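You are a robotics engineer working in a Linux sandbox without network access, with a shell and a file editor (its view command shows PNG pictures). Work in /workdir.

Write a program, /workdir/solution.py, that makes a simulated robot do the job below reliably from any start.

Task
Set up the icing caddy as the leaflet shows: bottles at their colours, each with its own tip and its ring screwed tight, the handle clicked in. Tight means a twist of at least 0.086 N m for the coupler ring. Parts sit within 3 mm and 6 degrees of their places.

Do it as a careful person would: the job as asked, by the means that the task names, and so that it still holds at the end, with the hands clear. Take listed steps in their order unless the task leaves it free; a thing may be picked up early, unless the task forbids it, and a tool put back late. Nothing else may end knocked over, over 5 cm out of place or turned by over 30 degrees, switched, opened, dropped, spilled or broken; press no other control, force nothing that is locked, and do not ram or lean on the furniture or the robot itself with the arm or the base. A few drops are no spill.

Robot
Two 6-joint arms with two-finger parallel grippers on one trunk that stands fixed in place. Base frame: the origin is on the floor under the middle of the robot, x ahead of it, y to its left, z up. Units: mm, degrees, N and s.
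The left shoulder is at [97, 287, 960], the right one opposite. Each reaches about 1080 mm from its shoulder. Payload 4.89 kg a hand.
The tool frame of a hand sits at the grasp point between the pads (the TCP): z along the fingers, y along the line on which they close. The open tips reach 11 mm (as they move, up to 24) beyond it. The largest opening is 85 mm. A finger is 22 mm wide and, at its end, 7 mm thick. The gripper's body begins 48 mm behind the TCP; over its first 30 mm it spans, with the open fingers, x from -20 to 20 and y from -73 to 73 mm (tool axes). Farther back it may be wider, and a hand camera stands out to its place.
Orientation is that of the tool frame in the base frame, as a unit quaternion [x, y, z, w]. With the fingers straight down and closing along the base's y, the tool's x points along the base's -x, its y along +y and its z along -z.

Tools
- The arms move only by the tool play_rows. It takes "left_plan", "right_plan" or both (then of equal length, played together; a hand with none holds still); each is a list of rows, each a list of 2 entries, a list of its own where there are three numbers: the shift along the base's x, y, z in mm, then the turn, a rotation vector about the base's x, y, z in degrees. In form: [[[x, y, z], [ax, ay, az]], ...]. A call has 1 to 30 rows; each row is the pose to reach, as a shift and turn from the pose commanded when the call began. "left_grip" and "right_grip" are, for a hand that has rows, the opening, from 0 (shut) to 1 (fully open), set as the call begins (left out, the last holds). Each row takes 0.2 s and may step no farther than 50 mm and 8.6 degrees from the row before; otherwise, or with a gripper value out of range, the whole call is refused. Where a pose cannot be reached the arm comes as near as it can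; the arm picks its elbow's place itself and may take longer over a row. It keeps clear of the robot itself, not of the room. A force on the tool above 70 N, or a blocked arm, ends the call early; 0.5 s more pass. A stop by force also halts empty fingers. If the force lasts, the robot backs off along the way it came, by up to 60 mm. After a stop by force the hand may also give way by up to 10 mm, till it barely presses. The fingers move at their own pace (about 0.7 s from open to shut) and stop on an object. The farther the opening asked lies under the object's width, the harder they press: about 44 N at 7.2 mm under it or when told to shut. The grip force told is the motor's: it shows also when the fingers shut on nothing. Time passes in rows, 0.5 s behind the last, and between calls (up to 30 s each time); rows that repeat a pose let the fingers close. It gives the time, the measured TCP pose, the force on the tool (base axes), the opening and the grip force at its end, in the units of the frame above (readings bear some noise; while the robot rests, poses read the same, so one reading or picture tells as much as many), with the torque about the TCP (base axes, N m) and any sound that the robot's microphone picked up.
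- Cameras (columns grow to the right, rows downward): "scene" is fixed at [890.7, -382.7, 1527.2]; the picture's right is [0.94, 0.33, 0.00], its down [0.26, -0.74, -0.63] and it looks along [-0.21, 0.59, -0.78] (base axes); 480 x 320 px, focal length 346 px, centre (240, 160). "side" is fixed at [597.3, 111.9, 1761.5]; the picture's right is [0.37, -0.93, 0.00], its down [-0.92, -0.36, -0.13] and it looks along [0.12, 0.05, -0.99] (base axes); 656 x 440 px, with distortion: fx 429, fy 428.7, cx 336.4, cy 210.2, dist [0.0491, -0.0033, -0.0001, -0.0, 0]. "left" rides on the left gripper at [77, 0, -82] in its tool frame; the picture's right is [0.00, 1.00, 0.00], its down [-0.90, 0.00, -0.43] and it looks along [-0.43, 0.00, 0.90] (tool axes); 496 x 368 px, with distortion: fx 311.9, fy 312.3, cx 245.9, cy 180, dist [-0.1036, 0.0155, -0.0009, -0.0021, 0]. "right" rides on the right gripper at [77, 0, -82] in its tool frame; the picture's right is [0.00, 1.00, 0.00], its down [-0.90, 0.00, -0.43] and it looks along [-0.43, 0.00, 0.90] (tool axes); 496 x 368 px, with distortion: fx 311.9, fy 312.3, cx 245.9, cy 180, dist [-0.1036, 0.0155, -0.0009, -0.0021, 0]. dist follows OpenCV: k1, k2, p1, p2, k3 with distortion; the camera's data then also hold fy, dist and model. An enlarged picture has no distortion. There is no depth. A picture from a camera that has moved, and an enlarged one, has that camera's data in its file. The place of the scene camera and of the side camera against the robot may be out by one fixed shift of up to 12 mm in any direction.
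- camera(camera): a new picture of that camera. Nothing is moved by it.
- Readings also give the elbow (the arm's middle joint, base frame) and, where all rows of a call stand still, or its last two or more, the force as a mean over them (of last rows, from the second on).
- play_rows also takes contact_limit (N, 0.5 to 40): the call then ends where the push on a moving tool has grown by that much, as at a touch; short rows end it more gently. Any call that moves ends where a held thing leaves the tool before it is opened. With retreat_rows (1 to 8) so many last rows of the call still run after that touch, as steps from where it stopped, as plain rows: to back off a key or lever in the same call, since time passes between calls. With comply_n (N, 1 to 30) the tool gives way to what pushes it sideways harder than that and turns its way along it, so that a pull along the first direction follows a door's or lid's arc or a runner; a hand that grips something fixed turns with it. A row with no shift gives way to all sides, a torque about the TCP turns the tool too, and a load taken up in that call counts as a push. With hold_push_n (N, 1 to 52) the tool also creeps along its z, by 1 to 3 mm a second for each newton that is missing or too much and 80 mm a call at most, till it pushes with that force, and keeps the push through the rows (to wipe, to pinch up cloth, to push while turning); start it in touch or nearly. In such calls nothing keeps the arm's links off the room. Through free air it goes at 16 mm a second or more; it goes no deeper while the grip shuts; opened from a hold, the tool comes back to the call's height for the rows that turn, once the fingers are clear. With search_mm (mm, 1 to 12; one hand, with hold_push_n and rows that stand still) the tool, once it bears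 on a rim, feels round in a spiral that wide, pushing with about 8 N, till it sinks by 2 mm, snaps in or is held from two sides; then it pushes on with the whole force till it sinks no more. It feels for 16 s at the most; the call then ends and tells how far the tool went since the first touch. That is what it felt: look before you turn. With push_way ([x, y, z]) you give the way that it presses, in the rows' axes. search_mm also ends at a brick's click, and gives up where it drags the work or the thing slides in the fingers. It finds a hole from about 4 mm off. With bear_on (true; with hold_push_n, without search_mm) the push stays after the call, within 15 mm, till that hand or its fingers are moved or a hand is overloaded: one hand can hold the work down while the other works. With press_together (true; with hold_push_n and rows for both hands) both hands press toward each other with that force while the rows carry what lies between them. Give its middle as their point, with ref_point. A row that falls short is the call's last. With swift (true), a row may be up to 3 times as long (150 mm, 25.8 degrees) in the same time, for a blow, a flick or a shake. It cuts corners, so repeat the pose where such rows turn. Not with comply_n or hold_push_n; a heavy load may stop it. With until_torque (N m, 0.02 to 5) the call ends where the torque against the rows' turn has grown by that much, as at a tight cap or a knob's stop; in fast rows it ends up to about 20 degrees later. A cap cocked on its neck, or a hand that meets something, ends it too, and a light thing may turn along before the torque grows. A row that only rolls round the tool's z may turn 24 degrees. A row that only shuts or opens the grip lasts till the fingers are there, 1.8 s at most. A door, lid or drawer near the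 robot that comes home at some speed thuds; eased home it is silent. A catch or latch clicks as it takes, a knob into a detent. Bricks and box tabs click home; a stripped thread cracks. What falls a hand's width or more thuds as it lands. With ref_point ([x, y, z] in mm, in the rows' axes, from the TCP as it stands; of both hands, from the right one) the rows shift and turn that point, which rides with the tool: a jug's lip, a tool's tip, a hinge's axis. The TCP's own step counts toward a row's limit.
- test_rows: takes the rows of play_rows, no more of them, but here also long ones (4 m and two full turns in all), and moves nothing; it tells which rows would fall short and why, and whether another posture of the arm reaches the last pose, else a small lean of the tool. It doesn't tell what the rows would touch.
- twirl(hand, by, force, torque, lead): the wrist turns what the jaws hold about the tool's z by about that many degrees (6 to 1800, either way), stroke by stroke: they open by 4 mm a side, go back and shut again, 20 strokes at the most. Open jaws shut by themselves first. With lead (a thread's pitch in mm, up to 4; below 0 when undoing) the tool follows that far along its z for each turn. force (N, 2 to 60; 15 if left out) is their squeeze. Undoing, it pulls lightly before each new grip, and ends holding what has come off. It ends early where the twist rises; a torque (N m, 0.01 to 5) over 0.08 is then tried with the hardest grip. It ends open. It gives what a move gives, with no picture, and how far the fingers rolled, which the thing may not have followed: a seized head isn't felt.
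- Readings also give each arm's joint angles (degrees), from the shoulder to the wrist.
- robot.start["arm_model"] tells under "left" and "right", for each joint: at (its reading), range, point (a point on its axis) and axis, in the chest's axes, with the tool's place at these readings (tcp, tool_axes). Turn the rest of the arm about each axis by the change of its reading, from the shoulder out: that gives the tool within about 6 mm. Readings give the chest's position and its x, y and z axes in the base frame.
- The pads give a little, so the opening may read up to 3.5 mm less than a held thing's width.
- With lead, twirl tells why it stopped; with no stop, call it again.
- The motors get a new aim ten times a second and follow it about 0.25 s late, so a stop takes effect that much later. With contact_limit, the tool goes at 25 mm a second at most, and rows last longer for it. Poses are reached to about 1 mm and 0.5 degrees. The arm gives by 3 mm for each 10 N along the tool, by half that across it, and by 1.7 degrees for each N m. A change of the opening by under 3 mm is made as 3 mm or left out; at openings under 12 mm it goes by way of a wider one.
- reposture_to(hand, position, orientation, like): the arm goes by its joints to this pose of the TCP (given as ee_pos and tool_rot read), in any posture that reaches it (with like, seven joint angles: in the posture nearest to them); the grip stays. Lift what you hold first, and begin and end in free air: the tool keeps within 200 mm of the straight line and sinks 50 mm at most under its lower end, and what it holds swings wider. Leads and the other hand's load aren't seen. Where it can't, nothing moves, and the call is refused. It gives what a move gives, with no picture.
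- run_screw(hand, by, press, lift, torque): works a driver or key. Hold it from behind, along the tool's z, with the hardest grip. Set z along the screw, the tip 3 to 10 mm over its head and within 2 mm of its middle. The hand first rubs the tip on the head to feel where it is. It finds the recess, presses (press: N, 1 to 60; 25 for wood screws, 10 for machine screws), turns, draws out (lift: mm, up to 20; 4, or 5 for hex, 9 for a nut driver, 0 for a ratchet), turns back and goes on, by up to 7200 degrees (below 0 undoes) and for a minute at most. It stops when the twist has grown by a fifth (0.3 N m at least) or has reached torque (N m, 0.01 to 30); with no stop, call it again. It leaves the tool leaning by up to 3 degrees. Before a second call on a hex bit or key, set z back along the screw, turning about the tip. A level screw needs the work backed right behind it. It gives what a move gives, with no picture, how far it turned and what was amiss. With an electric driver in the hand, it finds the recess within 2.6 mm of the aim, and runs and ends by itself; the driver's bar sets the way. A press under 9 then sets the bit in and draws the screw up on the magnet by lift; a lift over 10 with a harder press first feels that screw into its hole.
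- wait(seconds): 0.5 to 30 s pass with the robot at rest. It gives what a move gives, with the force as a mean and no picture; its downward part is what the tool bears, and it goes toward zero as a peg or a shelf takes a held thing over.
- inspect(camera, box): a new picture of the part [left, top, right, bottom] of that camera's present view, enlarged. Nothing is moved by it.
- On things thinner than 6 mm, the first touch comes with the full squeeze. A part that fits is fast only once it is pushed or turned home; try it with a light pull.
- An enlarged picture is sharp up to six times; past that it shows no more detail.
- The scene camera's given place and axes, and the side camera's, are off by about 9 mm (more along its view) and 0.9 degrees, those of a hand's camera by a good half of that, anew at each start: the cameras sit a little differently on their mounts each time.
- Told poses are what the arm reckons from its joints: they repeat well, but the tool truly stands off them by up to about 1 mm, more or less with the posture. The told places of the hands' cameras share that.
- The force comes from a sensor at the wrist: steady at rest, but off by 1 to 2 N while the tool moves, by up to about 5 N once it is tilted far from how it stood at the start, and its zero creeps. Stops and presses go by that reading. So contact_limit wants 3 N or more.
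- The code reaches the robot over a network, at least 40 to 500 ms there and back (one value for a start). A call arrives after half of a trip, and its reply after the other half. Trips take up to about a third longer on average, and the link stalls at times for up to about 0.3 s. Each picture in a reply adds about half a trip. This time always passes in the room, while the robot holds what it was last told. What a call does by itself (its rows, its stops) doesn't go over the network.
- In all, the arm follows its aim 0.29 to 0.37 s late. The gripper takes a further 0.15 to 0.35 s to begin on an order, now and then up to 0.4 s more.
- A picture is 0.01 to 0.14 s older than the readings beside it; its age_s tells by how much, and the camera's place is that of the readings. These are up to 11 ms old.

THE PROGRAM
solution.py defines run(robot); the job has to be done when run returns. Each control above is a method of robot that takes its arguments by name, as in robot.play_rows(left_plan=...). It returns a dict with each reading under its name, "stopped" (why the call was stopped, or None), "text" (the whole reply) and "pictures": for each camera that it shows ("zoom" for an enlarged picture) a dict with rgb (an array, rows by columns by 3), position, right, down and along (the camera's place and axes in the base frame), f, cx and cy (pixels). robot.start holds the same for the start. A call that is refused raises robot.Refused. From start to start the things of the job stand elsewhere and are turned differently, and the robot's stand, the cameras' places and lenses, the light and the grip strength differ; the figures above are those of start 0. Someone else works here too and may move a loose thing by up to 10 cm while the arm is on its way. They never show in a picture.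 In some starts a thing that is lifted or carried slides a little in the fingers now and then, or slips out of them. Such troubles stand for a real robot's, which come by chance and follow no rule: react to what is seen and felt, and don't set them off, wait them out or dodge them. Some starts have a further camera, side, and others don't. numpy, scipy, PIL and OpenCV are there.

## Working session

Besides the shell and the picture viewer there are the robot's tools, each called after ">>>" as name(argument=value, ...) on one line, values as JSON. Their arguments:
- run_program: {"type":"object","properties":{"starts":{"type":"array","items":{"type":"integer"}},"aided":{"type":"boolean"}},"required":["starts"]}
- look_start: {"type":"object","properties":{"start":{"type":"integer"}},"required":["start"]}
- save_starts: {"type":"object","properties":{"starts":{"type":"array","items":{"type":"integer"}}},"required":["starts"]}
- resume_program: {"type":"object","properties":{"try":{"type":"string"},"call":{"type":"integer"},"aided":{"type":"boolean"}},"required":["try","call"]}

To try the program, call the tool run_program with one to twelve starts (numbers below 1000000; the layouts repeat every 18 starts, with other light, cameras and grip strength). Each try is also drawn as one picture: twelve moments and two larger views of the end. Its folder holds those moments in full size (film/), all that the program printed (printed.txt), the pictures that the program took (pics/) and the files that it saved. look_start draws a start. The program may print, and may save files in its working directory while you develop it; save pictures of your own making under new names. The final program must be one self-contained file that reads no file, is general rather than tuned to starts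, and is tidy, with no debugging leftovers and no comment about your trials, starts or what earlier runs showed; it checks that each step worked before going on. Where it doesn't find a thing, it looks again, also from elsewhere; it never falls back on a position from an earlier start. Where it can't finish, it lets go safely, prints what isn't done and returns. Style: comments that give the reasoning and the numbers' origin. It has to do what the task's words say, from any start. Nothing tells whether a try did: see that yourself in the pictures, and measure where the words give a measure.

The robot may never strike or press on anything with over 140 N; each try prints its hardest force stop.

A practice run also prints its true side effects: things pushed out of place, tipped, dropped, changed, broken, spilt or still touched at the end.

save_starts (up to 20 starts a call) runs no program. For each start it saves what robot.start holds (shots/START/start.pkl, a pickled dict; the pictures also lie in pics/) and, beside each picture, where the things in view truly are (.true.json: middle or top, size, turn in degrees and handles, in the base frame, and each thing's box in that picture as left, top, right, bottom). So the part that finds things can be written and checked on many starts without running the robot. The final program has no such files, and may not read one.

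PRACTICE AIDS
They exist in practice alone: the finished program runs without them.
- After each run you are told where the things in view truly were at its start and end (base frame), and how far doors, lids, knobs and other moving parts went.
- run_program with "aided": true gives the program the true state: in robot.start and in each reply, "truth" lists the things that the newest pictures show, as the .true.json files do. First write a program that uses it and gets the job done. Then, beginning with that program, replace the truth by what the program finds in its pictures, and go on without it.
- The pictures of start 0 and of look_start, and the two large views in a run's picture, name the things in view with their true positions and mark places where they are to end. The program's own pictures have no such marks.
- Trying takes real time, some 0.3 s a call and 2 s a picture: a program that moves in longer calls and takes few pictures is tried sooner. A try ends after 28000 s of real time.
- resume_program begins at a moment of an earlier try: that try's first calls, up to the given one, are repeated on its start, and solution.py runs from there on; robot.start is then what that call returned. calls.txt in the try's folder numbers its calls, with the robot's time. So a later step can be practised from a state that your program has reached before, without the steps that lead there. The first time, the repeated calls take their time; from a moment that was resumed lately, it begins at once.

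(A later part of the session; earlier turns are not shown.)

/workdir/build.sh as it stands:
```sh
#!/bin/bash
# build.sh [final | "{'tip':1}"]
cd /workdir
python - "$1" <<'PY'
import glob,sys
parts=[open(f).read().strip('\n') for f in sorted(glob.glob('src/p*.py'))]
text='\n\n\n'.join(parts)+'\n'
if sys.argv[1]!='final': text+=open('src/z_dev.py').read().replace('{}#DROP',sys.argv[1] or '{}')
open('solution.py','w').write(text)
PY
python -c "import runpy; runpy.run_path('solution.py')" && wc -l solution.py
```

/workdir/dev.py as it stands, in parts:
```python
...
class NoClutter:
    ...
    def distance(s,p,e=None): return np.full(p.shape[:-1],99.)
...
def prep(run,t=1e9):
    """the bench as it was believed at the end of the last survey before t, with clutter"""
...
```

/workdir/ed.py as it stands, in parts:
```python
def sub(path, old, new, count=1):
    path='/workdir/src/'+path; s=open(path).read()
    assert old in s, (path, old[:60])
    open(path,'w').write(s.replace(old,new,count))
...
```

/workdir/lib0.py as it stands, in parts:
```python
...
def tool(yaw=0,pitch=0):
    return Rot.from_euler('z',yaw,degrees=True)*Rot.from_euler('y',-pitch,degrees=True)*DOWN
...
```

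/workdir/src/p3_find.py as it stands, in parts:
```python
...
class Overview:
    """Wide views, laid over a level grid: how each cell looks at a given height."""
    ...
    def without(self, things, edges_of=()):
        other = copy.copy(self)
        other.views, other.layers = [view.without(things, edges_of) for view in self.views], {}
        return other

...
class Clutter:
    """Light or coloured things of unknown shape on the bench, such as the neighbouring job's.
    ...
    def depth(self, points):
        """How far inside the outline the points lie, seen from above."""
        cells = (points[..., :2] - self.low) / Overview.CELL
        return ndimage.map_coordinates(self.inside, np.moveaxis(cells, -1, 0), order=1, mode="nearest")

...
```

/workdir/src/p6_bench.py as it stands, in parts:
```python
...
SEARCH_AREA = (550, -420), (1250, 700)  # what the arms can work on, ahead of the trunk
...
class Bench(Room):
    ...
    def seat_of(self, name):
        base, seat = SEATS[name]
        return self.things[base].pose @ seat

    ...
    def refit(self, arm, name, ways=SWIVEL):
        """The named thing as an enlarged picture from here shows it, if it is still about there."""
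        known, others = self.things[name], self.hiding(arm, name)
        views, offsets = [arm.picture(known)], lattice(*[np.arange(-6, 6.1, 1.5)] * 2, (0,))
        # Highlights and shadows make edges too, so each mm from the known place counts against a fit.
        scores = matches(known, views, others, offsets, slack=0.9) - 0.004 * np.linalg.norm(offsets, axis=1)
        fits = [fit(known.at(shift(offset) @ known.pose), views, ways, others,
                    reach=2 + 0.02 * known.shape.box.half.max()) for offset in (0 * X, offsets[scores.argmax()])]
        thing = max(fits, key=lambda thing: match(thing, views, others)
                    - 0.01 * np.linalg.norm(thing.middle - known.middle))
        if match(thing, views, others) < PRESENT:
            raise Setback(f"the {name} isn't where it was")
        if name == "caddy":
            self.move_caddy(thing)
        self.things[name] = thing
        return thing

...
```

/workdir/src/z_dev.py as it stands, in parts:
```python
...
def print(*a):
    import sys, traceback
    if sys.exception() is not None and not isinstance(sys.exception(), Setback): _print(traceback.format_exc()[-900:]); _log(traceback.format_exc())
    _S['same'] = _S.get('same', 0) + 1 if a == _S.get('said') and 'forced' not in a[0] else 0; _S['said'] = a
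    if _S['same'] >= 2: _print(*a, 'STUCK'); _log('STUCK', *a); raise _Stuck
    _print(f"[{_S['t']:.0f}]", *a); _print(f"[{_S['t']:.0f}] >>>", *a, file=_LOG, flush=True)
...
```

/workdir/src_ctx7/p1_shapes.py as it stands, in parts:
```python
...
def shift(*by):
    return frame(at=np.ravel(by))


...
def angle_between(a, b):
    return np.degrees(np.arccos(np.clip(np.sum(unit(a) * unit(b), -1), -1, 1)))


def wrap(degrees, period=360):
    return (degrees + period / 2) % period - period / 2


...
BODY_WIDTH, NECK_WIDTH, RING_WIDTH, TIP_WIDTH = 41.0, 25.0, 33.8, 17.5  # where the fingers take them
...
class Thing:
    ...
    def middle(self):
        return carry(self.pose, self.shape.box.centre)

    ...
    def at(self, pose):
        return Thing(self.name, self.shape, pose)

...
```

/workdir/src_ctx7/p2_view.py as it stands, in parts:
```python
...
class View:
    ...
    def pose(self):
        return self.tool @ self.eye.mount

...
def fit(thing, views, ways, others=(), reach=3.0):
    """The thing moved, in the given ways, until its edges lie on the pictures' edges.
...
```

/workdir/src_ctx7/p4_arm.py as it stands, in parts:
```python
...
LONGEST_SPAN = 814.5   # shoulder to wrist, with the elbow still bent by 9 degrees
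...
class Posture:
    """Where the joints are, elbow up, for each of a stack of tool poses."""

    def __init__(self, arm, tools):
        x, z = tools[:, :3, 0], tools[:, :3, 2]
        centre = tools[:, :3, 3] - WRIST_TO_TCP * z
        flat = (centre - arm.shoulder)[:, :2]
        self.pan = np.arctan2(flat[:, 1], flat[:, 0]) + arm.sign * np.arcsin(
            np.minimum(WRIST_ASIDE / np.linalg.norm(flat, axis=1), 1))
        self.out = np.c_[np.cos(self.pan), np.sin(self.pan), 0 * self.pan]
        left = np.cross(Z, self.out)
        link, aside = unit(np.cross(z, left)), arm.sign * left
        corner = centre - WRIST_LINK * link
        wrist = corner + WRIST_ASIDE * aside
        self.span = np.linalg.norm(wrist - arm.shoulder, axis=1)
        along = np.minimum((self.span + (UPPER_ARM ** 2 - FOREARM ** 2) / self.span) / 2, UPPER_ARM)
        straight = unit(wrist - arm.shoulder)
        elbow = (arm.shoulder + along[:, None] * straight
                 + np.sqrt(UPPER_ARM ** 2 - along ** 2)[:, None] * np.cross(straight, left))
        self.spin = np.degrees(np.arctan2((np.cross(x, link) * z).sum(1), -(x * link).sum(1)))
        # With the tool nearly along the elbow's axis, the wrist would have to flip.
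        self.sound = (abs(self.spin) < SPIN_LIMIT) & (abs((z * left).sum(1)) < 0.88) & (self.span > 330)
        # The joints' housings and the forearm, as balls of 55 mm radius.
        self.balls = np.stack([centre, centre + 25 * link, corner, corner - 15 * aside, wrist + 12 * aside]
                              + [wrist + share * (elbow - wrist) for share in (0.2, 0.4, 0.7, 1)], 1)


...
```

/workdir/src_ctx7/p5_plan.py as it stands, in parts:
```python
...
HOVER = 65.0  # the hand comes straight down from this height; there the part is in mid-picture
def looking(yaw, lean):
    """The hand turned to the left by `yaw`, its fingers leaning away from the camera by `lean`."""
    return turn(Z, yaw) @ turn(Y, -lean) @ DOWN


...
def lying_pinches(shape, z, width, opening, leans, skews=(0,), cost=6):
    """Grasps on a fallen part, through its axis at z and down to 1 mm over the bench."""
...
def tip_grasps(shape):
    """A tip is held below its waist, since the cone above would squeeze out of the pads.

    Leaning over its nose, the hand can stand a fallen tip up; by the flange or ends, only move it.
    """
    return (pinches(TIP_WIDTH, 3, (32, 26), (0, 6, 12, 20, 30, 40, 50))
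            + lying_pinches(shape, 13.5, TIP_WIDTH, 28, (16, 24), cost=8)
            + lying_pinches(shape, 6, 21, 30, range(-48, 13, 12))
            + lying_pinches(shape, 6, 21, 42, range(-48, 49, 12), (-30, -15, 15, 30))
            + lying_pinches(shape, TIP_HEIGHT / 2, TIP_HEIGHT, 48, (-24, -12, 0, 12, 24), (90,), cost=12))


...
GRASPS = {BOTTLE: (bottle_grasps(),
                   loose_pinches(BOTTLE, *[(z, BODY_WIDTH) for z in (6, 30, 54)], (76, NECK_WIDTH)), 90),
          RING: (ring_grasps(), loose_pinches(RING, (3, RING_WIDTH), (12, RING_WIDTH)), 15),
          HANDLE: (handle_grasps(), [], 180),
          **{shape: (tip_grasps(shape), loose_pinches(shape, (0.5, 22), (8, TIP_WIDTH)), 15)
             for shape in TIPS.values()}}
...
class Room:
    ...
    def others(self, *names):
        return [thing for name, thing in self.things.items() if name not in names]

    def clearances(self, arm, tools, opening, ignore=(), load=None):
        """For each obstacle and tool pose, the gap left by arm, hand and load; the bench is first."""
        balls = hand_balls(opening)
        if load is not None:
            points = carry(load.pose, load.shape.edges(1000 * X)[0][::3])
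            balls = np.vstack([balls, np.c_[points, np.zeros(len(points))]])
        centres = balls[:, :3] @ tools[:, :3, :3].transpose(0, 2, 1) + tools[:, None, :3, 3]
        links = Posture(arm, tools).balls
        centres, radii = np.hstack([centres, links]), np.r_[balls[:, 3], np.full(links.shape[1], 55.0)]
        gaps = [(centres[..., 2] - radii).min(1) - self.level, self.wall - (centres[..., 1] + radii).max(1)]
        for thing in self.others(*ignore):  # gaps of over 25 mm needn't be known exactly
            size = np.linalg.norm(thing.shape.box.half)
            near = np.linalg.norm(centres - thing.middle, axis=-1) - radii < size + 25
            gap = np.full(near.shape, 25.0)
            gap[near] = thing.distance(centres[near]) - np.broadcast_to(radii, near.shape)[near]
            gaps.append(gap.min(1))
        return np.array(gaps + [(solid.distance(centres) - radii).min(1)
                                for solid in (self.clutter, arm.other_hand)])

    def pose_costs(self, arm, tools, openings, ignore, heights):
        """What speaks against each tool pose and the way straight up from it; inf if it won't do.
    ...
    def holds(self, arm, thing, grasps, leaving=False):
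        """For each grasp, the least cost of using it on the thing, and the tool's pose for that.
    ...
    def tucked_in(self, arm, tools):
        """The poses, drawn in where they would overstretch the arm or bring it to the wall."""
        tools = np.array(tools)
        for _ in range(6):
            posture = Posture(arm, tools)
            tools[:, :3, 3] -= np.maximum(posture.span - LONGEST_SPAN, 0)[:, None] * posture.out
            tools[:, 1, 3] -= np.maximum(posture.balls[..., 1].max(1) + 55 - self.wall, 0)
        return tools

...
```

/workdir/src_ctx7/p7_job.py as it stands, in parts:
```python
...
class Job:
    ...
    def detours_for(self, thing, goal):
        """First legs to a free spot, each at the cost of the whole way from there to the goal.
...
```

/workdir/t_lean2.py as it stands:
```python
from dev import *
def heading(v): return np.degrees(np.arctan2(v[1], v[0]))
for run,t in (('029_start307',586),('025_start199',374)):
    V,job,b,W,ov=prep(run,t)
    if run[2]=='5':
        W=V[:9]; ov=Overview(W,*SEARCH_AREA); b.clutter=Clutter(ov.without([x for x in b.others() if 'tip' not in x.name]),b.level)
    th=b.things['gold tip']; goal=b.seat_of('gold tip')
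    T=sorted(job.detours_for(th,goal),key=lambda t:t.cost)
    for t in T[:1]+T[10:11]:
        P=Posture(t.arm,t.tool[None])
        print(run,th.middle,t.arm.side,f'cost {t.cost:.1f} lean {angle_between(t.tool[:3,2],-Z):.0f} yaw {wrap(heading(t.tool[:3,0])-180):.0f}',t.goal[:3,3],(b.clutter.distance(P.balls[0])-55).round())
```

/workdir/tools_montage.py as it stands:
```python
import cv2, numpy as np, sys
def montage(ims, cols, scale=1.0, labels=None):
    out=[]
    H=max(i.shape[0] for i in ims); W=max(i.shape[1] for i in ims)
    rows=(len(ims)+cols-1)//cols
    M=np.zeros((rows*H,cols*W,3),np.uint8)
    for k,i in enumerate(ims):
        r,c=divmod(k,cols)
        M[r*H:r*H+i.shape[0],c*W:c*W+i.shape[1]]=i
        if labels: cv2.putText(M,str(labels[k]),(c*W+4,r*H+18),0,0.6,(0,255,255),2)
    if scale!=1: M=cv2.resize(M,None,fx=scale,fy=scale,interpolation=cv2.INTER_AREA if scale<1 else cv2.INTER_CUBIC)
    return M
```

```bash
cd /workdir; cat > t_lean3.py <<'EOF'
from dev import *
def heading(v): return np.degrees(np.arctan2(v[1], v[0]))
V,job,b,W,ov=prep('025_start199',374)
W=V[:9]; ov=Overview(W,*SEARCH_AREA); b.clutter=Clutter(ov.without([x for x in b.others() if 'tip' not in x.name]),b.level)
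th=b.things['gold tip']; base=b.clutter.inside.copy()
for grow in (0,10,20,40):
    b.clutter.inside=base+grow
    for arm in (job.left,job.right):
        G=GRASPS[th.shape][0]; c,tools=b.holds(arm,th,G)
        print(grow,arm.side,[(round(float(c[k]+G[k].cost),1),int(angle_between(tools[k][:3,2],-Z)),int(wrap(heading(tools[k][:3,0])-180)),G[k].opening) for k in np.argsort(c+[g.cost for g in G])[:6] if np.isfinite(c[k])])
EOF
python t_lean3.py
```

```text
0 left []
0 right [(11.3, 50, 165, 32), (11.5, 39, 165, 32), (12.0, 40, -14, 32), (13.3, 50, 165, 26), (13.5, 39, 165, 26), (14.0, 40, -14, 26)]
10 left []
10 right []
20 left []
20 right []
40 left []
40 right []
```

```bash
cd /workdir; python - <<'EOF'
from ed import *
sub('p4_arm.py','''    """Where the joints are, elbow up, for each of a stack of tool poses."""
''','''    """Where the joints are, elbow up, for each of a stack of tool poses."""
    RADII = np.array([55] * 5 + [45] * 4 + [55])  # of the balls that fill wrist, forearm and elbow
''')
sub('p4_arm.py','''        # The joints' housings and the forearm, as balls of 55 mm radius.
''','')
sub('p4_arm.py','for share in (0.2, 0.4, 0.7, 1)], 1)','for share in (0.2, 0.4, 0.6, 0.8, 1)], 1)')
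sub('p5_plan.py','''        links = Posture(arm, tools).balls
        centres, radii = np.hstack([centres, links]), np.r_[balls[:, 3], np.full(links.shape[1], 55.0)]
''','''        centres, radii = np.hstack([centres, Posture(arm, tools).balls]), np.r_[balls[:, 3], Posture.RADII]
''')
sub('p5_plan.py','np.maximum(posture.balls[..., 1].max(1) + 55 - self.wall, 0)','np.maximum((posture.balls[..., 1] + Posture.RADII).max(1) - self.wall, 0)')
EOF
python t_lean3.py; python t_lean2.py
```

```text
0 left []
0 right [(7.6, 39, 165, 32), (8.1, 40, -14, 32), (8.9, 50, 165, 32), (9.6, 39, 165, 26), (10.1, 40, -14, 26), (10.9, 50, 165, 26)]
10 left []
10 right [(11.0, 39, 165, 32), (11.0, 50, 165, 32), (11.5, 40, -14, 32), (13.0, 39, 165, 26), (13.0, 50, 165, 26), (13.5, 40, -14, 26)]
20 left []
20 right []
40 left []
40 right []
029_start307 [1017.3   -39.66  756.37] right cost 30.9 lean 40 yaw 165 [758.   -84.   739.37] [211. 222. 168. 181.  33.  25.   6.  48.  71.  73.]
025_start199 [1016.86  -39.9   756.55] right cost 31.2 lean 40 yaw 165 [758.   -84.   739.55] [211. 222. 163. 177.  33.  21.   3.  61. 121. 127.]
```

```bash
cd /workdir; for f in runs/02[3-9]*/log.txt; do awk -v f=${f:5:12} '/TAKE .* tip/ && /open (28|30|42|48)/ {print f, $0; n=9; next} n>0 {n--; if (/in hand|>>>|lowered/) print "      ", substr($0,1,110)}' $f; done | cut -c1-150 | grep -v "in hand" | head -90
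```

```text
023_start72/ [359] TAKE black tip left cost 37.5 open 42 lean 24 yaw 2 -> lean 24 yaw -30 [666.3 167.7 751.5]
       [399]   lowered -0.3
023_start74/ [332] TAKE gold tip left cost 35.0 open 30 lean 24 yaw 138 -> lean 24 yaw 45 [833.9 107.9 750.7]
       [373]   lowered 0.2
023_start85/ [1307] TAKE gold tip left cost 43.2 open 48 lean 24 yaw -26 -> lean 20 yaw -37 [689.9 115.9 751.4]
       [1350]   lowered -1.0
023_start89/ [323] TAKE black tip left cost 37.0 open 30 lean 0 yaw 3 -> lean 0 yaw -135 [773.7 107.7 751.3]
       [359]   lowered -0.3
024_start103 [516] TAKE silver tip left cost 27.0 open 28 lean 24 yaw 9 -> lean 61 yaw -95 [678.   98.2 742.6]
       [578]   lowered -0.0
024_start77/ [704] TAKE silver tip left cost 27.5 open 28 lean 24 yaw -9 -> lean 61 yaw -135 [741.9  83.9 743.6]
       [759]   lowered -0.6
024_start77/ [909] TAKE gold tip left cost 35.8 open 48 lean 20 yaw -80 -> lean 24 yaw -45 [757.9  99.9 751. ]
       [951]   lowered 2.2
024_start78/ [1116] TAKE black tip left cost 30.0 open 30 lean 0 yaw -102 -> lean 0 yaw 90 [702.  300.6 750.7]
       [1169]   lowered -0.1
024_start79/ [611] TAKE gold tip left cost 33.0 open 48 lean 12 yaw -25 -> lean 12 yaw -45 [873.9   7.9 751.8]
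       [650]   lowered 0.6
024_start80/ [795] TAKE gold tip left cost 27.9 open 30 lean 0 yaw -46 -> lean 0 yaw -135 [769.9  11.9 751. ]
       [844]   lowered -0.1
024_start80/ [1079] TAKE gold tip left cost 27.5 open 28 lean 16 yaw -162 -> lean 64 yaw -94 [650.   74.2 743.6]
       [1113] >>> Setback: the left arm was stopped: stopped in row 21 (left hand): the held thing left the tool; the
029_start209 [2089] TAKE gold tip left cost 42.8 open 48 lean 24 yaw 12 -> lean 20 yaw 37 [757.9 -35.9 750.8]
       [2136]   lowered 0.1
029_start209 [2583] TAKE silver tip left cost 222.5 open 30 lean 20 yaw -167 -> lean 24 yaw 0 [718.4   4.  750.7]
       [2629]   lowered -1.5
029_start307 [735] TAKE silver tip left cost 228.1 open 42 lean 12 yaw -6 -> lean 12 yaw -15 [690.4 208.  750.5]
       [778]   lowered -5.5
029_start314 [1105] TAKE silver tip left cost 32.2 open 28 lean 24 yaw -69 -> lean 61 yaw -135 [753.9 -24.1 745.1]
       [1132] >>> Setback: the fingers didn't close on the silver tip.
029_start314 [1304] TAKE black tip right cost 47.3 open 48 lean 9 yaw 17 -> lean 20 yaw 125 [769.7  -8.3 752.5]
       [1345]   lowered 0.4
029_start315 [918] TAKE black tip left cost 34.8 open 42 lean 0 yaw -129 -> lean 0 yaw 60 [785.7  15.7 750.6]
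       [954] >>> Setback: the left arm was stopped: stopped in row 23 (left hand): the held thing left the tool; the 
029_start315 [1046] TAKE black tip left cost 33.8 open 42 lean 36 yaw 29 -> lean 36 yaw -30 [650.3 191.7 750.6]
       [1087]   lowered -0.0
029_start319 [709] TAKE silver tip left cost 27.0 open 28 lean 24 yaw 9 -> lean 61 yaw -95 [678.   98.2 743.3]
       [747] >>> Setback: the fingers didn't close on the silver tip.
029_start319 [876] TAKE silver tip left cost 27.0 open 28 lean 24 yaw 15 -> lean 61 yaw -95 [678.   98.2 743.3]
       [915] >>> Setback: the fingers didn't close on the silver tip.
029_start319 [1033] TAKE silver tip left cost 27.0 open 28 lean 24 yaw 12 -> lean 61 yaw -95 [678.   98.2 743.3]
029_start328 [1236] TAKE black tip left cost 34.8 open 30 lean 0 yaw -19 -> lean 0 yaw -45 [642.3 239.7 750.8]
       [1292]   lowered 0.0
029_start328 [1549] TAKE gold tip left cost 40.1 open 48 lean 4 yaw 3 -> lean 20 yaw -143 [642.1 239.9 750.8]
       [1597]   lowered 0.2
```

```bash
cd /workdir; for r in 023_start72 023_start74 023_start89 024_start78 024_start80; do echo $r; grep -E "TAKE .* tip|>>>|in hand .* tip" runs/$r/log.txt | cut -c1-150 | head -12; done
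```

```text
023_start72
[277] TAKE silver tip left cost 11.9 open 32 lean 30 yaw 15 -> lean 30 yaw 14 [836.7 266.1 833.6]
[301]   in hand silver tip d [ 0. -0. -0.] turn [-0.  0. -0.] m 0.46->0.46 w 16.3 g 23.3 #32 
[318] TAKE gold tip left cost 5.9 open 32 lean 20 yaw -30 -> lean 20 yaw 15 [837.2 200.  833.6]
[342]   in hand gold tip d [-0. -0.  0.] turn [ 0. -0.  0.] m 0.38->0.38 w 16.3 g 23.8 #38 
[359] TAKE black tip left cost 37.5 open 42 lean 24 yaw 2 -> lean 24 yaw -30 [666.3 167.7 751.5]
[386]   in hand black tip d [ 0. -0. -0.] turn [ 0. -0.  0.] m 0.23->0.23 w 21.6 g 35.5 #44 
[509] TAKE black tip left cost 11.1 open 32 lean 52 yaw -43 -> lean 50 yaw 14 [836.5 133.9 834. ]
[537]   in hand black tip d [ 0. -0. -0.] turn [ 0. -0.  0.] m 0.46->0.46 w 16.0 g 24.4 #57 
[1315] >>> The caddy is set up.
023_start74
[256] TAKE black tip left cost 9.0 open 32 lean 12 yaw -30 -> lean 12 yaw -1 [885.3 233.3 833.4]
[279]   in hand black tip d [-0.  0.  0.] turn [-0.  0. -0.] m 0.53->0.53 w 17.2 g 23.0 #32 
[294] TAKE silver tip left cost 5.3 open 32 lean 12 yaw -15 -> lean 12 yaw 0 [885.5 366.3 833.6]
[316]   in hand silver tip d [-0.  0.  0.] turn [-0.  0.  0.] m 0.44->0.44 w 17.2 g 23.5 #38 
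[332] TAKE gold tip left cost 35.0 open 30 lean 24 yaw 138 -> lean 24 yaw 45 [833.9 107.9 750.7]
[360]   in hand gold tip d [0. 0. 0.] turn [-0. -0.  0.] m 0.50->0.50 w 21.6 g 32.9 #44 
[476] TAKE gold tip left cost 9.6 open 32 lean 59 yaw -135 -> lean 40 yaw 15 [885.7 299.3 833.2]
[507]   in hand gold tip d [ 0.  0. -0.] turn [ 0. -0.  0.] m 0.47->0.47 w 16.0 g 21.9 #57 
[970] >>> Setback: the fingers didn't close on the green ring.
[1331] >>> The caddy is set up.
023_start89
[246] TAKE silver tip left cost 6.3 open 32 lean 20 yaw -15 -> lean 20 yaw -1 [836.2 366.3 833.9]
[269]   in hand silver tip d [-0.  0.  0.] turn [-0.  0. -0.] m 0.44->0.44 w 16.8 g 21.2 #32 
[285] TAKE gold tip left cost 5.6 open 32 lean 12 yaw -30 -> lean 12 yaw 30 [836.  300.2 834.2]
[307]   in hand gold tip d [ 0.  0. -0.] turn [ 0. -0.  0.] m 0.33->0.33 w 16.8 g 21.2 #38 
[323] TAKE black tip left cost 37.0 open 30 lean 0 yaw 3 -> lean 0 yaw -135 [773.7 107.7 751.3]
[347]   in hand black tip d [-0.  0. -0.] turn [-0.  0. -0.] m 0.59->0.59 w 21.6 g 26.0 #44 
[475] TAKE black tip left cost 11.0 open 32 lean 52 yaw -135 -> lean 50 yaw 15 [836.5 233.8 834.2]
[509]   in hand black tip d [1.5 0.  1.3] turn [ 0. -0.  0.] m 0.35->0.46 w 15.7 g 17.3 #59 
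[1193] >>> The caddy is set up.
024_start78
[164] >>> Setback: forced drop.
[527] >>> Setback: the blue bottle isn't in sight.
[885] TAKE black tip left cost 5.4 open 32 lean 12 yaw -0 -> lean 12 yaw -13 [836.4 183.1 833.5]
[909] >>> Setback: forced drop.
[1037] TAKE silver tip left cost 9.5 open 32 lean 12 yaw 45 -> lean 12 yaw 1 [836.5 314.7 833.2]
[1062]   in hand silver tip d [-0.  0.  0.] turn [ 0.  0. -0.] m 0.45->0.45 w 16.9 g 18.0 #102 TRUE d [ 0.5  0.1 -0.7] tilt 0 (believed 0)
[1078] TAKE gold tip left cost 5.5 open 32 lean 12 yaw 0 -> lean 12 yaw 30 [836.4 250.  833.8]
[1100]   in hand gold tip d [-0.  0.  0.] turn [-0.  0.  0.] m 0.30->0.30 w 16.9 g 18.1 #108 TRUE d [ 0.1 -0.5 -0.7] tilt 1 (believed 0)
[1116] TAKE black tip left cost 30.0 open 30 lean 0 yaw -102 -> lean 0 yaw 90 [702.  300.6 750.7]
[1157]   in hand black tip d [ 0.  0. -0.] turn [-0. -0.  0.] m 0.59->0.59 w 22.0 g 17.9 #114 TRUE d [ 0.3  0.1 -0.4] tilt 102 (believed 102)
[1296] TAKE black tip left cost 10.3 open 32 lean 52 yaw -89 -> lean 50 yaw 2 [836.5 182.4 833.6]
[1326]   in hand black tip d [-0.  0.  0.] turn [-0. -0. -0.] m 0.50->0.50 w 15.8 g 18.7 #131 TRUE d [-0.5 -0.3 -0.5] tilt 1 (believed 0)
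024_start80
[232] >>> Setback: forced drop.
[439] TAKE black tip left cost 6.0 open 32 lean 20 yaw 15 -> lean 20 yaw -0 [835.6 133.7 834. ]
[460] >>> Setback: forced drop.
[597] TAKE black tip left cost 12.3 open 32 lean 52 yaw -175 -> lean 50 yaw -0 [835.9 133.4 833.9]
[626]   in hand black tip d [ 0. -0. -0.] turn [ 0.  0. -0.] m 0.38->0.38 w 16.1 g 19.2 #68 TRUE d [0.2 0.2 0. ] tilt 1 (believed 0)
[641] TAKE silver tip left cost 6.3 open 32 lean 6 yaw 0 -> lean 6 yaw 0 [836.1 265.1 833.9]
[662]   in hand silver tip d [ 0. -0. -0.] turn [ 0.  0. -0.] m 0.49->0.49 w 17.2 g 19.8 #72 TRUE d [ 0.2  1.  -0.8] tilt 1 (believed 0)
[677] TAKE gold tip left cost 6.2 open 32 lean 20 yaw -75 -> lean 20 yaw -15 [834.6 199.3 833.9]
[697] >>> Setback: the left arm was stopped: stopped in row 12 (left hand): the held thing left the tool; the commanded pose is now the measured one.
[795] TAKE gold tip left cost 27.9 open 30 lean 0 yaw -46 -> lean 0 yaw -135 [769.9  11.9 751. ]
[832]   in hand gold tip d [-0. -0.  0.] turn [ 0. -0.  0.] m 0.58->0.58 w 21.6 g 25.6 #90 TRUE d [ 0.4 -0.6 -0.3] tilt 100 (believed 99)
[952] TAKE gold tip left cost 9.5 open 32 lean 59 yaw -136 -> lean 40 yaw -15 [834.5 199.  833.7]
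```

```bash
cd /workdir; grep -E " 11(1[89]|2[0-9]|3[0-5])\.[0-9]" runs/029_start314/calls.txt | cut -c1-250 | head; sed -n 1,3p runs/029_start314/calls.txt | cut -c1-200;  awk -F'[][]' '$2>=1079 && $2<=1115' runs/024_start80/log.txt | cut -c1-200
```

```text
379 1118.9 s play_rows
380 1119.3 s inspect
381 1121.2 s play_rows
382 1125.4 s play_rows
383 1127.0 s play_rows
384 1128.5 s play_rows
385 1129.9 s play_rows
386 1131.9 s play_rows
387 1134.1 s play_rows
1 1.8 s play_rows
2 6.2 s play_rows
3 8.1 s play_rows
[1079]   close gold tip [711.9   9.2 748.2] tilt 99 edges 0.57 colour 0.99
[1079]       caddy:0.52 leaflet:0.76/0.34/0.31 rest:0.62/0.40/0.17 rack:0.64/0.29 <blue bottle 0.57> <pink bottle 0.57> <green bottle 0.52> <black tip 0.61> <silver tip 0.51> pink ring:0.57/0.56/0.54 
[1079] survey 6 level 739.7 wall 581 mount [ 1.6 -1.8 -6.3] cpu 290
[1079]       caddy [835. 199. 760.]; leaflet [1093.  204.  864.]; rest [912. 486. 757.]; rack [855. -26. 751.]; handle [912. 485. 819.]; pink ring [ 725. -108.  748.]; green ring [667. -29. 748.]; blu
[1079] TAKE gold tip left cost 27.5 open 28 lean 16 yaw -162 -> lean 64 yaw -94 [650.   74.2 743.6]
[1096]   refit gold tip d [ 0.6 -0.3  0. ] turn [ 0. -0. -1.] m 0.50 #114
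[1113]     l [645.2  62.8 828.5] F [-0.3 -0.1  1. ] Tz -0.03 w 10.4 g 0.2 | stopped in row 21 (left hand): the held thing left the tool; the commanded pose is now the measured one 
[1113] >>> Setback: the left arm was stopped: stopped in row 21 (left hand): the held thing left the tool; the commanded pose is now the measured one.
```

```bash
cd /workdir; python - <<'EOF'
from ed import *
sub('p5_plan.py','lying_pinches(shape, 13.5, TIP_WIDTH, 28, (16, 24), cost=8)','lying_pinches(shape, 9, 21, 30, (16, 20, 24), cost=8)')
sub('p5_plan.py','''    Leaning over its nose, the hand can stand a fallen tip up; by the flange or ends, only move it.
''','''    With the flange at the pads' very edge, the hand can stand a fallen tip up; else only move it.
''')
EOF
cat > t_stand.py <<'EOF'
from dev import *
def heading(v): return np.degrees(np.arctan2(v[1], v[0]))
for run,t in (('029_start319',709),('024_start77',704)):
    V,job,b,W,ov=prep(run,t)
    th=b.things['silver tip']; goal=b.seat_of('silver tip')
    T=sorted(job.detours_for(th,goal),key=lambda t:t.cost)
    for t in T[:4]:
        put=t.goal@t.grasp.pose
        print(run,th.middle,t.arm.side,f'cost {t.cost:.1f} open {t.grasp.opening} lean {angle_between(t.tool[:3,2],-Z):.0f} yaw {wrap(heading(t.tool[:3,0])-180):.0f} -> {angle_between(put[:3,2],-Z):.0f}',t.goal[:3,3],round(angle_between(t.goal[:3,2],Z)),b.clearances(t.arm,put[None],21,['silver tip'])[0])
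EOF
python t_stand.py
```

```text
029_start319 [743.82 -29.92 746.28] left cost 28.3 open 30 lean 24 yaw 11 -> 61 [673.89  99.89 743.31] 20 [1.27]
029_start319 [743.82 -29.92 746.28] left cost 28.4 open 42 lean 48 yaw -4 -> 42 [734.   -82.19 743.31] 20 [1.72]
029_start319 [743.82 -29.92 746.28] left cost 28.7 open 42 lean 48 yaw -4 -> 40 [683.81 104.   743.31] 20 [0.93]
029_start319 [743.82 -29.92 746.28] left cost 28.7 open 42 lean 48 yaw -4 -> 40 [682.11  99.89 743.31] 20 [0.93]
024_start77 [908.71  39.68 746.53] left cost 27.8 open 30 lean 24 yaw 10 -> 61 [741.89  83.89 743.56] 20 [1.27]
024_start77 [908.71  39.68 746.53] left cost 29.2 open 42 lean 48 yaw -5 -> 42 [741.89  92.11 743.56] 20 [1.72]
024_start77 [908.71  39.68 746.53] left cost 29.3 open 42 lean 48 yaw -5 -> 40 [746.    82.19 743.56] 20 [0.93]
024_start77 [908.71  39.68 746.53] left cost 29.4 open 42 lean 48 yaw -5 -> 40 [750.11  92.11 743.56] 20 [0.93]
```

```bash
cd /workdir; python - <<'EOF'
from ed import *
sub('p5_plan.py','lying_pinches(shape, 9, 21, 30, (16, 20, 24), cost=8)','lying_pinches(shape, 9, 21, 30, (16, 20, 24), cost=7)')
sub('p5_plan.py','range(-48, 49, 12), (-30, -15, 15, 30))','range(-48, 49, 12), (-30, -15, 15, 30), cost=8)')
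EOF
python t_stand.py; ./build.sh; awk 'length>110 {print FILENAME": "FNR}' src/p*.py
```

```text
029_start319 [743.82 -29.92 746.28] left cost 27.3 open 30 lean 24 yaw 11 -> 61 [673.89  99.89 743.31] 20 [1.27]
029_start319 [743.82 -29.92 746.28] left cost 27.8 open 30 lean 24 yaw 11 -> 61 [678.    98.19 743.31] 20 [1.27]
029_start319 [743.82 -29.92 746.28] left cost 28.0 open 30 lean 24 yaw 11 -> 61 [734.   -82.19 743.31] 20 [1.27]
029_start319 [743.82 -29.92 746.28] left cost 28.2 open 30 lean 24 yaw 11 -> 61 [672.19 104.   743.31] 20 [0.33]
024_start77 [908.71  39.68 746.53] left cost 26.8 open 30 lean 24 yaw 10 -> 61 [741.89  83.89 743.56] 20 [1.27]
024_start77 [908.71  39.68 746.53] left cost 28.5 open 30 lean 20 yaw 10 -> 65 [662.   342.19 743.56] 20 [0.83]
024_start77 [908.71  39.68 746.53] left cost 28.7 open 30 lean 24 yaw 10 -> 61 [653.89 271.89 743.56] 20 [1.27]
024_start77 [908.71  39.68 746.53] left cost 29.2 open 30 lean 24 yaw 10 -> 61 [657.89 343.89 743.56] 20 [1.27]
2191 solution.py
src/p6_bench.py: 316
```

```bash
cd /workdir; python - <<'EOF'
from ed import *
sub('p6_bench.py','''        fits = [fit(known.at(shift(offset) @ known.pose), views, ways, others,
                    reach=2 + 0.02 * known.shape.box.half.max()) for offset in (0 * X, offsets[scores.argmax()])]
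''','''        reach = 2 + 0.02 * known.shape.box.half.max()
        fits = [fit(known.at(shift(offset) @ known.pose), views, ways, others, reach)
                for offset in (0 * X, offsets[scores.argmax()])]
''')
EOF
./build.sh; cat > t_far.py <<'EOF'
from dev import *
def heading(v): return np.degrees(np.arctan2(v[1], v[0]))
for run,t,name in (('029_start314',1522,'silver tip'),('029_start307',736,'gold tip')):
    V,job,b,W,ov=prep(run,t+10)
    W=V[:9]; ov=Overview(W,*SEARCH_AREA); b.clutter=Clutter(ov.without([x for n,x in next(v for v in V[9:] if 'handle' in v.things).things.items() if 'tip' not in x.name]),b.level)
    th=b.things[name]; print(run,th.middle,'nose heading',heading(th.pose[:3,2]),'clutter depth',b.clutter.depth(th.middle[None]), 'leaflet',b.things['leaflet'].distance(th.middle[None]))
    for arm in (job.left,job.right):
        for G in GRASPS[th.shape][:2]:
            c,tools=b.holds(arm,th,G)
            print(arm.side,[(round(float(c[k]+G[k].cost),1),int(angle_between(tools[k][:3,2],-Z)),int(wrap(heading(tools[k][:3,0])-180)),G[k].opening) for k in np.argsort(c+[g.cost for g in G])[:6] if np.isfinite(c[k])])
    # any pose at all that reaches the point?
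    tools=np.array([shift(th.middle+[0,0,3])@looking(yaw,lean)@shift(0,0,-24) for yaw in range(0,360,15) for lean in range(-70,71,10)])
    for arm in (job.left,job.right):
        c=b.pose_costs(arm,tools,(30,),[name],(0,15,38,HOVER))
        print(' any',arm.side,[(int(angle_between(tools[k][:3,2],-Z)),int(heading(tools[k][:3,2])),round(float(c[k]))) for k in np.argsort(c)[:12] if np.isfinite(c[k])])
EOF
python t_far.py
```

```text
2192 solution.py
029_start314 [1036.03 -109.21  748.08] nose heading -55.073792107977816 clutter depth [-160.79] leaflet [107.17]
left []
left []
right []
right []
 any left []
 any right []
029_start307 [1108.77  -53.59  747.83] nose heading -179.7742264247522 clutter depth [-213.19] leaflet [95.12]
left []
left []
right []
right []
 any left []
 any right []
```

```bash
cd /workdir; cat >> t_far.py <<'EOF'
    arm=job.right; P=Posture(arm,tools); P2=Posture(arm,shift(0,0,HOVER)@tools); ok=P.sound&P2.sound&(P.span<LONGEST_SPAN)&(P2.span<LONGEST_SPAN)
    g=b.clearances(arm,tools[ok],30,[name]); names=['bench','wall']+[t.name for t in b.others(name)]+['clutter','other']
    for k in np.argsort(-g.min(0))[:8]:
        tl=tools[ok][k]; print('  ',int(angle_between(tl[:3,2],-Z)),int(heading(tl[:3,2])),[(names[i],int(g[i,k])) for i in np.argsort(g[:,k])[:3]])
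EOF
python t_far.py | grep -v "^left\|^right"
```

```text
029_start314 [1036.03 -109.21  748.08] nose heading -55.073792107977816 clutter depth [-160.79] leaflet [107.17]
 any left []
 any right []
   39 -15 [('clutter', -30), ('bench', 3), ('leaflet', 25)]
   40 -14 [('clutter', -30), ('bench', 3), ('rack', 9)]
   49 -15 [('clutter', -34), ('bench', 2), ('leaflet', 25)]
   50 -14 [('clutter', -34), ('rack', -3), ('bench', 1)]
   59 -15 [('clutter', -40), ('black tip', -8), ('green ring', -2)]
   59 -14 [('clutter', -40), ('bench', -24), ('rack', -13)]
   70 -15 [('bench', -45), ('black tip', -45), ('clutter', -44)]
   70 -15 [('bench', -50), ('black tip', -45), ('clutter', -44)]
029_start307 [1108.77  -53.59  747.83] nose heading -179.7742264247522 clutter depth [-213.19] leaflet [95.12]
 any left []
 any right []
```

>>> run_program(starts=[409,413,414,415,416,400])

```text
start 409: the program ran to its end; ended at 1918 s after 729 calls; force stops 0; side effects: none; picture: runs/030_start409/film.png
truly, at the start (base frame, mm): pink icing bottle middle [881.0, 376.0, 785.0], turned -118.0 degrees; silver icing tip middle [744.0, -32.0, 747.0], turned 102.0 degrees; green icing bottle middle [744.0, 343.0, 785.0], turned 118.0 degrees; gold icing tip middle [913.0, -75.0, 757.0], turned -100.0 degrees; blue icing bottle middle [922.0, 216.0, 785.0], turned -23.0 degrees; black icing tip middle [770.0, 39.0, 767.0], turned 66.0 degrees; coupler ring middle [705.0, 192.0, 748.0], turned 178.0 degrees; coupler ring middle [691.0, 18.0, 748.0], turned 64.0 degrees; coupler ring middle [673.0, -65.0, 748.0], turned 3.0 degrees; caddy handle middle [842.0, 478.0, 819.0], turned 5.0 degrees; glass storage jar middle [419.0, 661.0, 1030.0], turned 9.0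 degrees; lid middle [419.0, 661.0, 1115.0], turned 9.0 degrees; nozzle stand middle [797.0, -26.0, 751.0], turned -85.0 degrees; tape spool middle [808.0, -372.0, 825.0], turned 155.0 degrees; empty core middle [808.0, -372.0, 824.0], turned 108.0 degrees; handle rest middle [842.0, 478.0, 757.0], turned -85.0 degrees
truly, at the end (base frame, mm): pink icing bottle middle [835.0, 266.0, 797.0], turned -179.0 degrees; silver icing tip middle [835.0, 266.0, 851.0], turned -29.0 degrees; green icing bottle middle [836.0, 201.0, 797.0], turned 0.0 degrees; gold icing tip middle [836.0, 201.0, 851.0], turned -100.0 degrees; blue icing bottle middle [836.0, 134.0, 797.0], turned 90.0 degrees; black icing tip middle [836.0, 134.0, 851.0], turned 65.0 degrees; coupler ring middle [836.0, 134.0, 830.0], turned 127.0 degrees; coupler ring middle [836.0, 201.0, 830.0], turned 10.0 degrees; coupler ring middle [835.0, 266.0, 830.0], turned 56.0 degrees; caddy handle middle [836.0, 200.0, 836.0], turned -90.0 degrees; lid middle [419.0, 661.0, 1115.0], turned 9.0 degrees; glass storage jar middle [419.0, 661.0, 1030.0], turned 9.0 degrees
[189] Setback: the left arm was stopped: stopped in row 8 (left hand): the held thing left the tool; the commanded pose is now the measured one.
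[417] Setback: the left arm was stopped: stopped in row 5 (left hand): the held thing left the tool; the commanded pose is now the measured one.
[1375] The ring on the blue bottle is tight, at 0.21 N m.
[1602] The ring on the pink bottle is tight, at 0.18 N m.
[1842] The ring on the green bottle is tight, at 0.16 N m.
[1917] The caddy is set up.

start 413: the program ran to its end; ended at 1607 s after 637 calls; force stops 0; side effects: none; picture: runs/030_start413/film.png
truly, at the start (base frame, mm): pink icing bottle middle [693.0, 478.0, 785.0], turned -83.0 degrees; silver icing tip middle [980.0, 50.0, 757.0], turned -171.0 degrees; green icing bottle middle [675.0, 399.0, 785.0], turned -17.0 degrees; gold icing tip middle [828.0, -42.0, 757.0], turned 170.0 degrees; blue icing bottle middle [928.0, 489.0, 785.0], turned -177.0 degrees; black icing tip middle [903.0, 91.0, 747.0], turned 130.0 degrees; coupler ring middle [656.0, 232.0, 748.0], turned -13.0 degrees; coupler ring middle [672.0, 131.0, 748.0], turned -57.0 degrees; coupler ring middle [682.0, 46.0, 748.0], turned 108.0 degrees; caddy handle middle [830.0, 570.0, 819.0], turned 1.0 degrees; golden syrup bottle middle [278.0, 733.0, 1031.0], turned -1.0 degrees; lid middle [419.0, 761.0, 1115.0], turned 9.0 degrees; glass storage jar middle [419.0, 761.0, 1030.0], turned 9.0 degrees
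truly, at the end (base frame, mm): pink icing bottle middle [836.0, 366.0, 797.0], turned -90.0 degrees; silver icing tip middle [836.0, 366.0, 851.0], turned -157.0 degrees; green icing bottle middle [835.0, 300.0, 797.0], turned 90.0 degrees; gold icing tip middle [835.0, 300.0, 851.0], turned -107.0 degrees; blue icing bottle middle [835.0, 234.0, 797.0], turned 91.0 degrees; black icing tip middle [835.0, 234.0, 851.0], turned 31.0 degrees; coupler ring middle [836.0, 366.0, 830.0], turned -49.0 degrees; coupler ring middle [835.0, 234.0, 830.0], turned -18.0 degrees; coupler ring middle [835.0, 300.0, 830.0], turned 55.0 degrees; caddy handle middle [835.0, 300.0, 836.0], turned -90.0 degrees; lid middle [419.0, 761.0, 1115.0], turned 9.0 degrees; glass storage jar middle [419.0, 761.0, 1030.0], turned 9.0 degrees; second golden syrup bottle flip lid middle [278.0, 732.0, 1119.0], turned to -0.0 degrees (shut 0.0, open 150.0); golden syrup bottle middle [278.0, 733.0, 1031.0], turned -1.0 degrees
truly, parts that move: second golden syrup bottle flip lid turns from 0 (shut) to 150 (open) degrees: -0 at the start, -0 to -0 on the way, -0 at the end
[194] Setback: the blue bottle slipped out of the fingers.
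[772] Setback: the fingers didn't close on the blue ring.
[1087] The ring on the blue bottle is tight, at 0.17 N m.
[1309] The ring on the pink bottle is tight, at 0.16 N m.
[1528] The ring on the green bottle is tight, at 0.16 N m.
[1607] The caddy is set up.

start 414: the program ran to its end; ended at 1177 s after 547 calls; force stops 0; side effects: none; picture: runs/030_start414/film.png
truly, at the start (base frame, mm): pink icing bottle middle [739.0, 322.0, 785.0], turned -54.0 degrees; silver icing tip middle [941.0, -16.0, 767.0], turned -35.0 degrees; green icing bottle middle [731.0, 402.0, 785.0], turned -45.0 degrees; gold icing tip middle [884.0, -117.0, 757.0], turned 41.0 degrees; blue icing bottle middle [954.0, 318.0, 785.0], turned -95.0 degrees; black icing tip middle [971.0, 83.0, 747.0], turned -106.0 degrees; coupler ring middle [672.0, -6.0, 748.0], turned -88.0 degrees; coupler ring middle [707.0, 48.0, 748.0], turned -90.0 degrees; coupler ring middle [704.0, -101.0, 748.0], turned 177.0 degrees; caddy handle middle [863.0, 487.0, 819.0], turned 1.0 degrees; lid middle [419.0, 661.0, 1115.0], turned 9.0 degrees; glass storage jar middle [419.0, 661.0, 1030.0], turned 9.0 degrees; second golden syrup bottle flip lid middle [278.0, 632.0, 1119.0], turned to -0.0 degrees (shut 0.0, open 150.0); tape spool middle [808.0, -372.0, 825.0], turned 155.0 degrees; empty core middle [808.0, -372.0, 824.0], turned 108.0 degrees
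truly, at the end (base frame, mm): pink icing bottle middle [835.0, 265.0, 797.0], turned -89.0 degrees; silver icing tip middle [835.0, 265.0, 851.0], turned -48.0 degrees; green icing bottle middle [835.0, 199.0, 797.0], turned -180.0 degrees; gold icing tip middle [836.0, 200.0, 851.0], turned 86.0 degrees; blue icing bottle middle [835.0, 133.0, 797.0], turned -89.0 degrees; black icing tip middle [836.0, 134.0, 851.0], turned -61.0 degrees; coupler ring middle [835.0, 199.0, 830.0], turned -126.0 degrees; coupler ring middle [835.0, 265.0, 830.0], turned -159.0 degrees; coupler ring middle [835.0, 133.0, 830.0], turned 155.0 degrees; caddy handle middle [835.0, 200.0, 836.0], turned -90.0 degrees; lid middle [419.0, 661.0, 1115.0], turned 9.0 degrees; glass storage jar middle [419.0, 661.0, 1030.0], turned 9.0 degrees; second golden syrup bottle flip lid middle [278.0, 632.0, 1119.0], turned to -0.0 degrees (shut 0.0, open 150.0)
truly, parts that move: second golden syrup bottle flip lid turns from 0 (shut) to 150 (open) degrees: -0 at the start, -0 to -0 on the way, -0 at the end
[724] The ring on the blue bottle is tight, at 0.20 N m.
[928] The ring on the pink bottle is tight, at 0.24 N m.
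[1111] The ring on the green bottle is tight, at 0.19 N m.
[1177] The caddy is set up.

start 415: the program ran to its end; ended at 1703 s after 657 calls; force stops 0; side effects: none; picture: runs/030_start415/film.png
truly, at the start (base frame, mm): pink icing bottle middle [846.0, 372.0, 785.0], turned 104.0 degrees; silver icing tip middle [973.0, 75.0, 757.0], turned 96.0 degrees; green icing bottle middle [747.0, 357.0, 785.0], turned -132.0 degrees; gold icing tip middle [1017.0, -40.0, 757.0], turned -146.0 degrees; blue icing bottle middle [946.0, 310.0, 785.0], turned 79.0 degrees; black icing tip middle [925.0, 161.0, 757.0], turned -38.0 degrees; coupler ring middle [785.0, 7.0, 748.0], turned -118.0 degrees; coupler ring middle [704.0, 29.0, 748.0], turned -10.0 degrees; coupler ring middle [667.0, -81.0, 748.0], turned -114.0 degrees; caddy handle middle [824.0, 447.0, 819.0], turned 2.0 degrees; glass storage jar middle [419.0, 661.0, 1030.0], turned 9.0 degrees; lid middle [419.0, 661.0, 1115.0], turned 9.0 degrees; nozzle stand middle [856.0, -25.0, 751.0], turned -90.0 degrees; handle rest middle [824.0, 447.0, 757.0], turned -88.0 degrees; tape spool middle [808.0, -372.0, 825.0], turned 155.0 degrees; empty core middle [808.0, -372.0, 824.0], turned 108.0 degrees
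truly, at the end (base frame, mm): pink icing bottle middle [834.0, 265.0, 797.0], turned 0.0 degrees; silver icing tip middle [835.0, 265.0, 851.0], turned 83.0 degrees; green icing bottle middle [835.0, 199.0, 797.0], turned -180.0 degrees; gold icing tip middle [835.0, 199.0, 851.0], turned 124.0 degrees; blue icing bottle middle [835.0, 134.0, 797.0], turned 91.0 degrees; black icing tip middle [834.0, 134.0, 851.0], turned -18.0 degrees; coupler ring middle [835.0, 199.0, 830.0], turned 158.0 degrees; coupler ring middle [834.0, 265.0, 830.0], turned -17.0 degrees; coupler ring middle [835.0, 134.0, 830.0], turned -134.0 degrees; caddy handle middle [835.0, 200.0, 836.0], turned -90.0 degrees; lid middle [419.0, 661.0, 1115.0], turned 9.0 degrees; glass storage jar middle [419.0, 661.0, 1030.0], turned 9.0 degrees
[328] Setback: the left arm was stopped: stopped in row 11 (left hand): the held thing left the tool; the commanded pose is now the measured one.
[1043] The ring on the blue bottle is tight, at 0.17 N m.
[1062] Setback: the fingers didn't close on the pink ring.
[1380] The ring on the pink bottle is tight, at 0.18 N m.
[1617] The ring on the green bottle is tight, at 0.19 N m.
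[1703] The caddy is set up.

start 416: the program ran to its end; ended at 1997 s after 877 calls; force stops 0; side effects: none; picture: runs/030_start416/film.png
truly, at the start (base frame, mm): pink icing bottle middle [766.0, 373.0, 785.0], turned -60.0 degrees; silver icing tip middle [728.0, 66.0, 757.0], turned -107.0 degrees; green icing bottle middle [788.0, 476.0, 785.0], turned -70.0 degrees; gold icing tip middle [982.0, -26.0, 748.0], turned 51.0 degrees; blue icing bottle middle [982.0, 451.0, 785.0], turned -63.0 degrees; black icing tip middle [945.0, 100.0, 767.0], turned 155.0 degrees; coupler ring middle [758.0, 248.0, 748.0], turned 155.0 degrees; coupler ring middle [754.0, 170.0, 748.0], turned 175.0 degrees; coupler ring middle [793.0, 3.0, 748.0], turned -142.0 degrees; caddy handle middle [867.0, 579.0, 819.0], turned -5.0 degrees; golden syrup bottle middle [328.0, 733.0, 1031.0], turned -1.0 degrees; glass storage jar middle [469.0, 761.0, 1030.0], turned 9.0 degrees; lid middle [469.0, 761.0, 1115.0], turned 9.0 degrees
truly, at the end (base frame, mm): pink icing bottle middle [885.0, 366.0, 797.0], turned -90.0 degrees; silver icing tip middle [885.0, 366.0, 851.0], turned -141.0 degrees; green icing bottle middle [885.0, 300.0, 797.0], turned 0.0 degrees; gold icing tip middle [884.0, 300.0, 851.0], turned 88.0 degrees; blue icing bottle middle [885.0, 234.0, 797.0], turned -89.0 degrees; black icing tip middle [885.0, 234.0, 851.0], turned -173.0 degrees; coupler ring middle [885.0, 366.0, 830.0], turned 131.0 degrees; coupler ring middle [885.0, 300.0, 830.0], turned -133.0 degrees; coupler ring middle [885.0, 234.0, 830.0], turned -164.0 degrees; caddy handle middle [885.0, 300.0, 836.0], turned -90.0 degrees; lid middle [469.0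, 761.0, 1115.0], turned 9.0 degrees; golden syrup bottle middle [328.0, 733.0, 1031.0], turned -1.0 degrees; glass storage jar middle [469.0, 761.0, 1030.0], turned 9.0 degrees
[218] Setback: the left arm was stopped: stopped in row 7 (left hand): the held thing left the tool; the commanded pose is now the measured one.
[427] Setback: the left arm was stopped: stopped in row 6 (left hand): the held thing left the tool; the commanded pose is now the measured one.
[670] Setback: the left arm was stopped: stopped in row 11 (left hand): the held thing left the tool; the commanded pose is now the measured one.
[1240] The ring on the blue bottle is tight, at 0.18 N m.
[1460] The ring on the pink bottle is tight, at 0.17 N m.
[1672] The ring on the green bottle is tight, at 0.23 N m.
[1782] Setback: the handle didn't go into its place.
[1997] The caddy is set up.

start 400: the program ran to its end; ended at 1264 s after 539 calls; force stops 0; side effects: none; picture: runs/030_start400/film.png
truly, at the start (base frame, mm): pink icing bottle middle [859.0, 442.0, 785.0], turned -115.0 degrees; silver icing tip middle [844.0, 25.0, 767.0], turned -93.0 degrees; green icing bottle middle [678.0, 342.0, 785.0], turned 125.0 degrees; gold icing tip middle [928.0, 12.0, 757.0], turned 25.0 degrees; blue icing bottle middle [1030.0, 441.0, 785.0], turned 154.0 degrees; black icing tip middle [908.0, 180.0, 757.0], turned 11.0 degrees; coupler ring middle [686.0, 122.0, 748.0], turned -82.0 degrees; coupler ring middle [742.0, 33.0, 748.0], turned 21.0 degrees; coupler ring middle [666.0, -23.0, 748.0], turned 56.0 degrees; caddy handle middle [809.0, 531.0, 819.0], turned 5.0 degrees; nozzle stand middle [844.0, 25.0, 751.0], turned -93.0 degrees; handle rest middle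 [809.0, 531.0, 757.0], turned -85.0 degrees; tape spool middle [808.0, -322.0, 825.0], turned 155.0 degrees; empty core middle [808.0, -322.0, 824.0], turned 108.0 degrees
truly, at the end (base frame, mm): pink icing bottle middle [836.0, 317.0, 797.0], turned -180.0 degrees; silver icing tip middle [836.0, 318.0, 851.0], turned -77.0 degrees; green icing bottle middle [836.0, 251.0, 797.0], turned 0.0 degrees; gold icing tip middle [836.0, 252.0, 851.0], turned 25.0 degrees; blue icing bottle middle [835.0, 185.0, 797.0], turned 90.0 degrees; black icing tip middle [835.0, 185.0, 851.0], turned -27.0 degrees; coupler ring middle [835.0, 185.0, 830.0], turned -118.0 degrees; coupler ring middle [836.0, 317.0, 830.0], turned 83.0 degrees; coupler ring middle [836.0, 252.0, 830.0], turned 98.0 degrees; caddy handle middle [835.0, 252.0, 836.0], turned -90.0 degrees; glass storage jar middle [419.0, 711.0, 1030.0], turned 9.0 degrees; golden syrup bottle middle [278.0, 683.0, 1031.0], turned -1.0 degrees
[648] The ring on the blue bottle is tight, at 0.16 N m.
[863] The ring on the pink bottle is tight, at 0.17 N m.
[890] Setback: the left arm was stopped: stopped in row 8 (left hand): the held thing left the tool; the commanded pose is now the measured one.
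[1186] The ring on the green bottle is tight, at 0.17 N m.
[1264] The caddy is set up.
```

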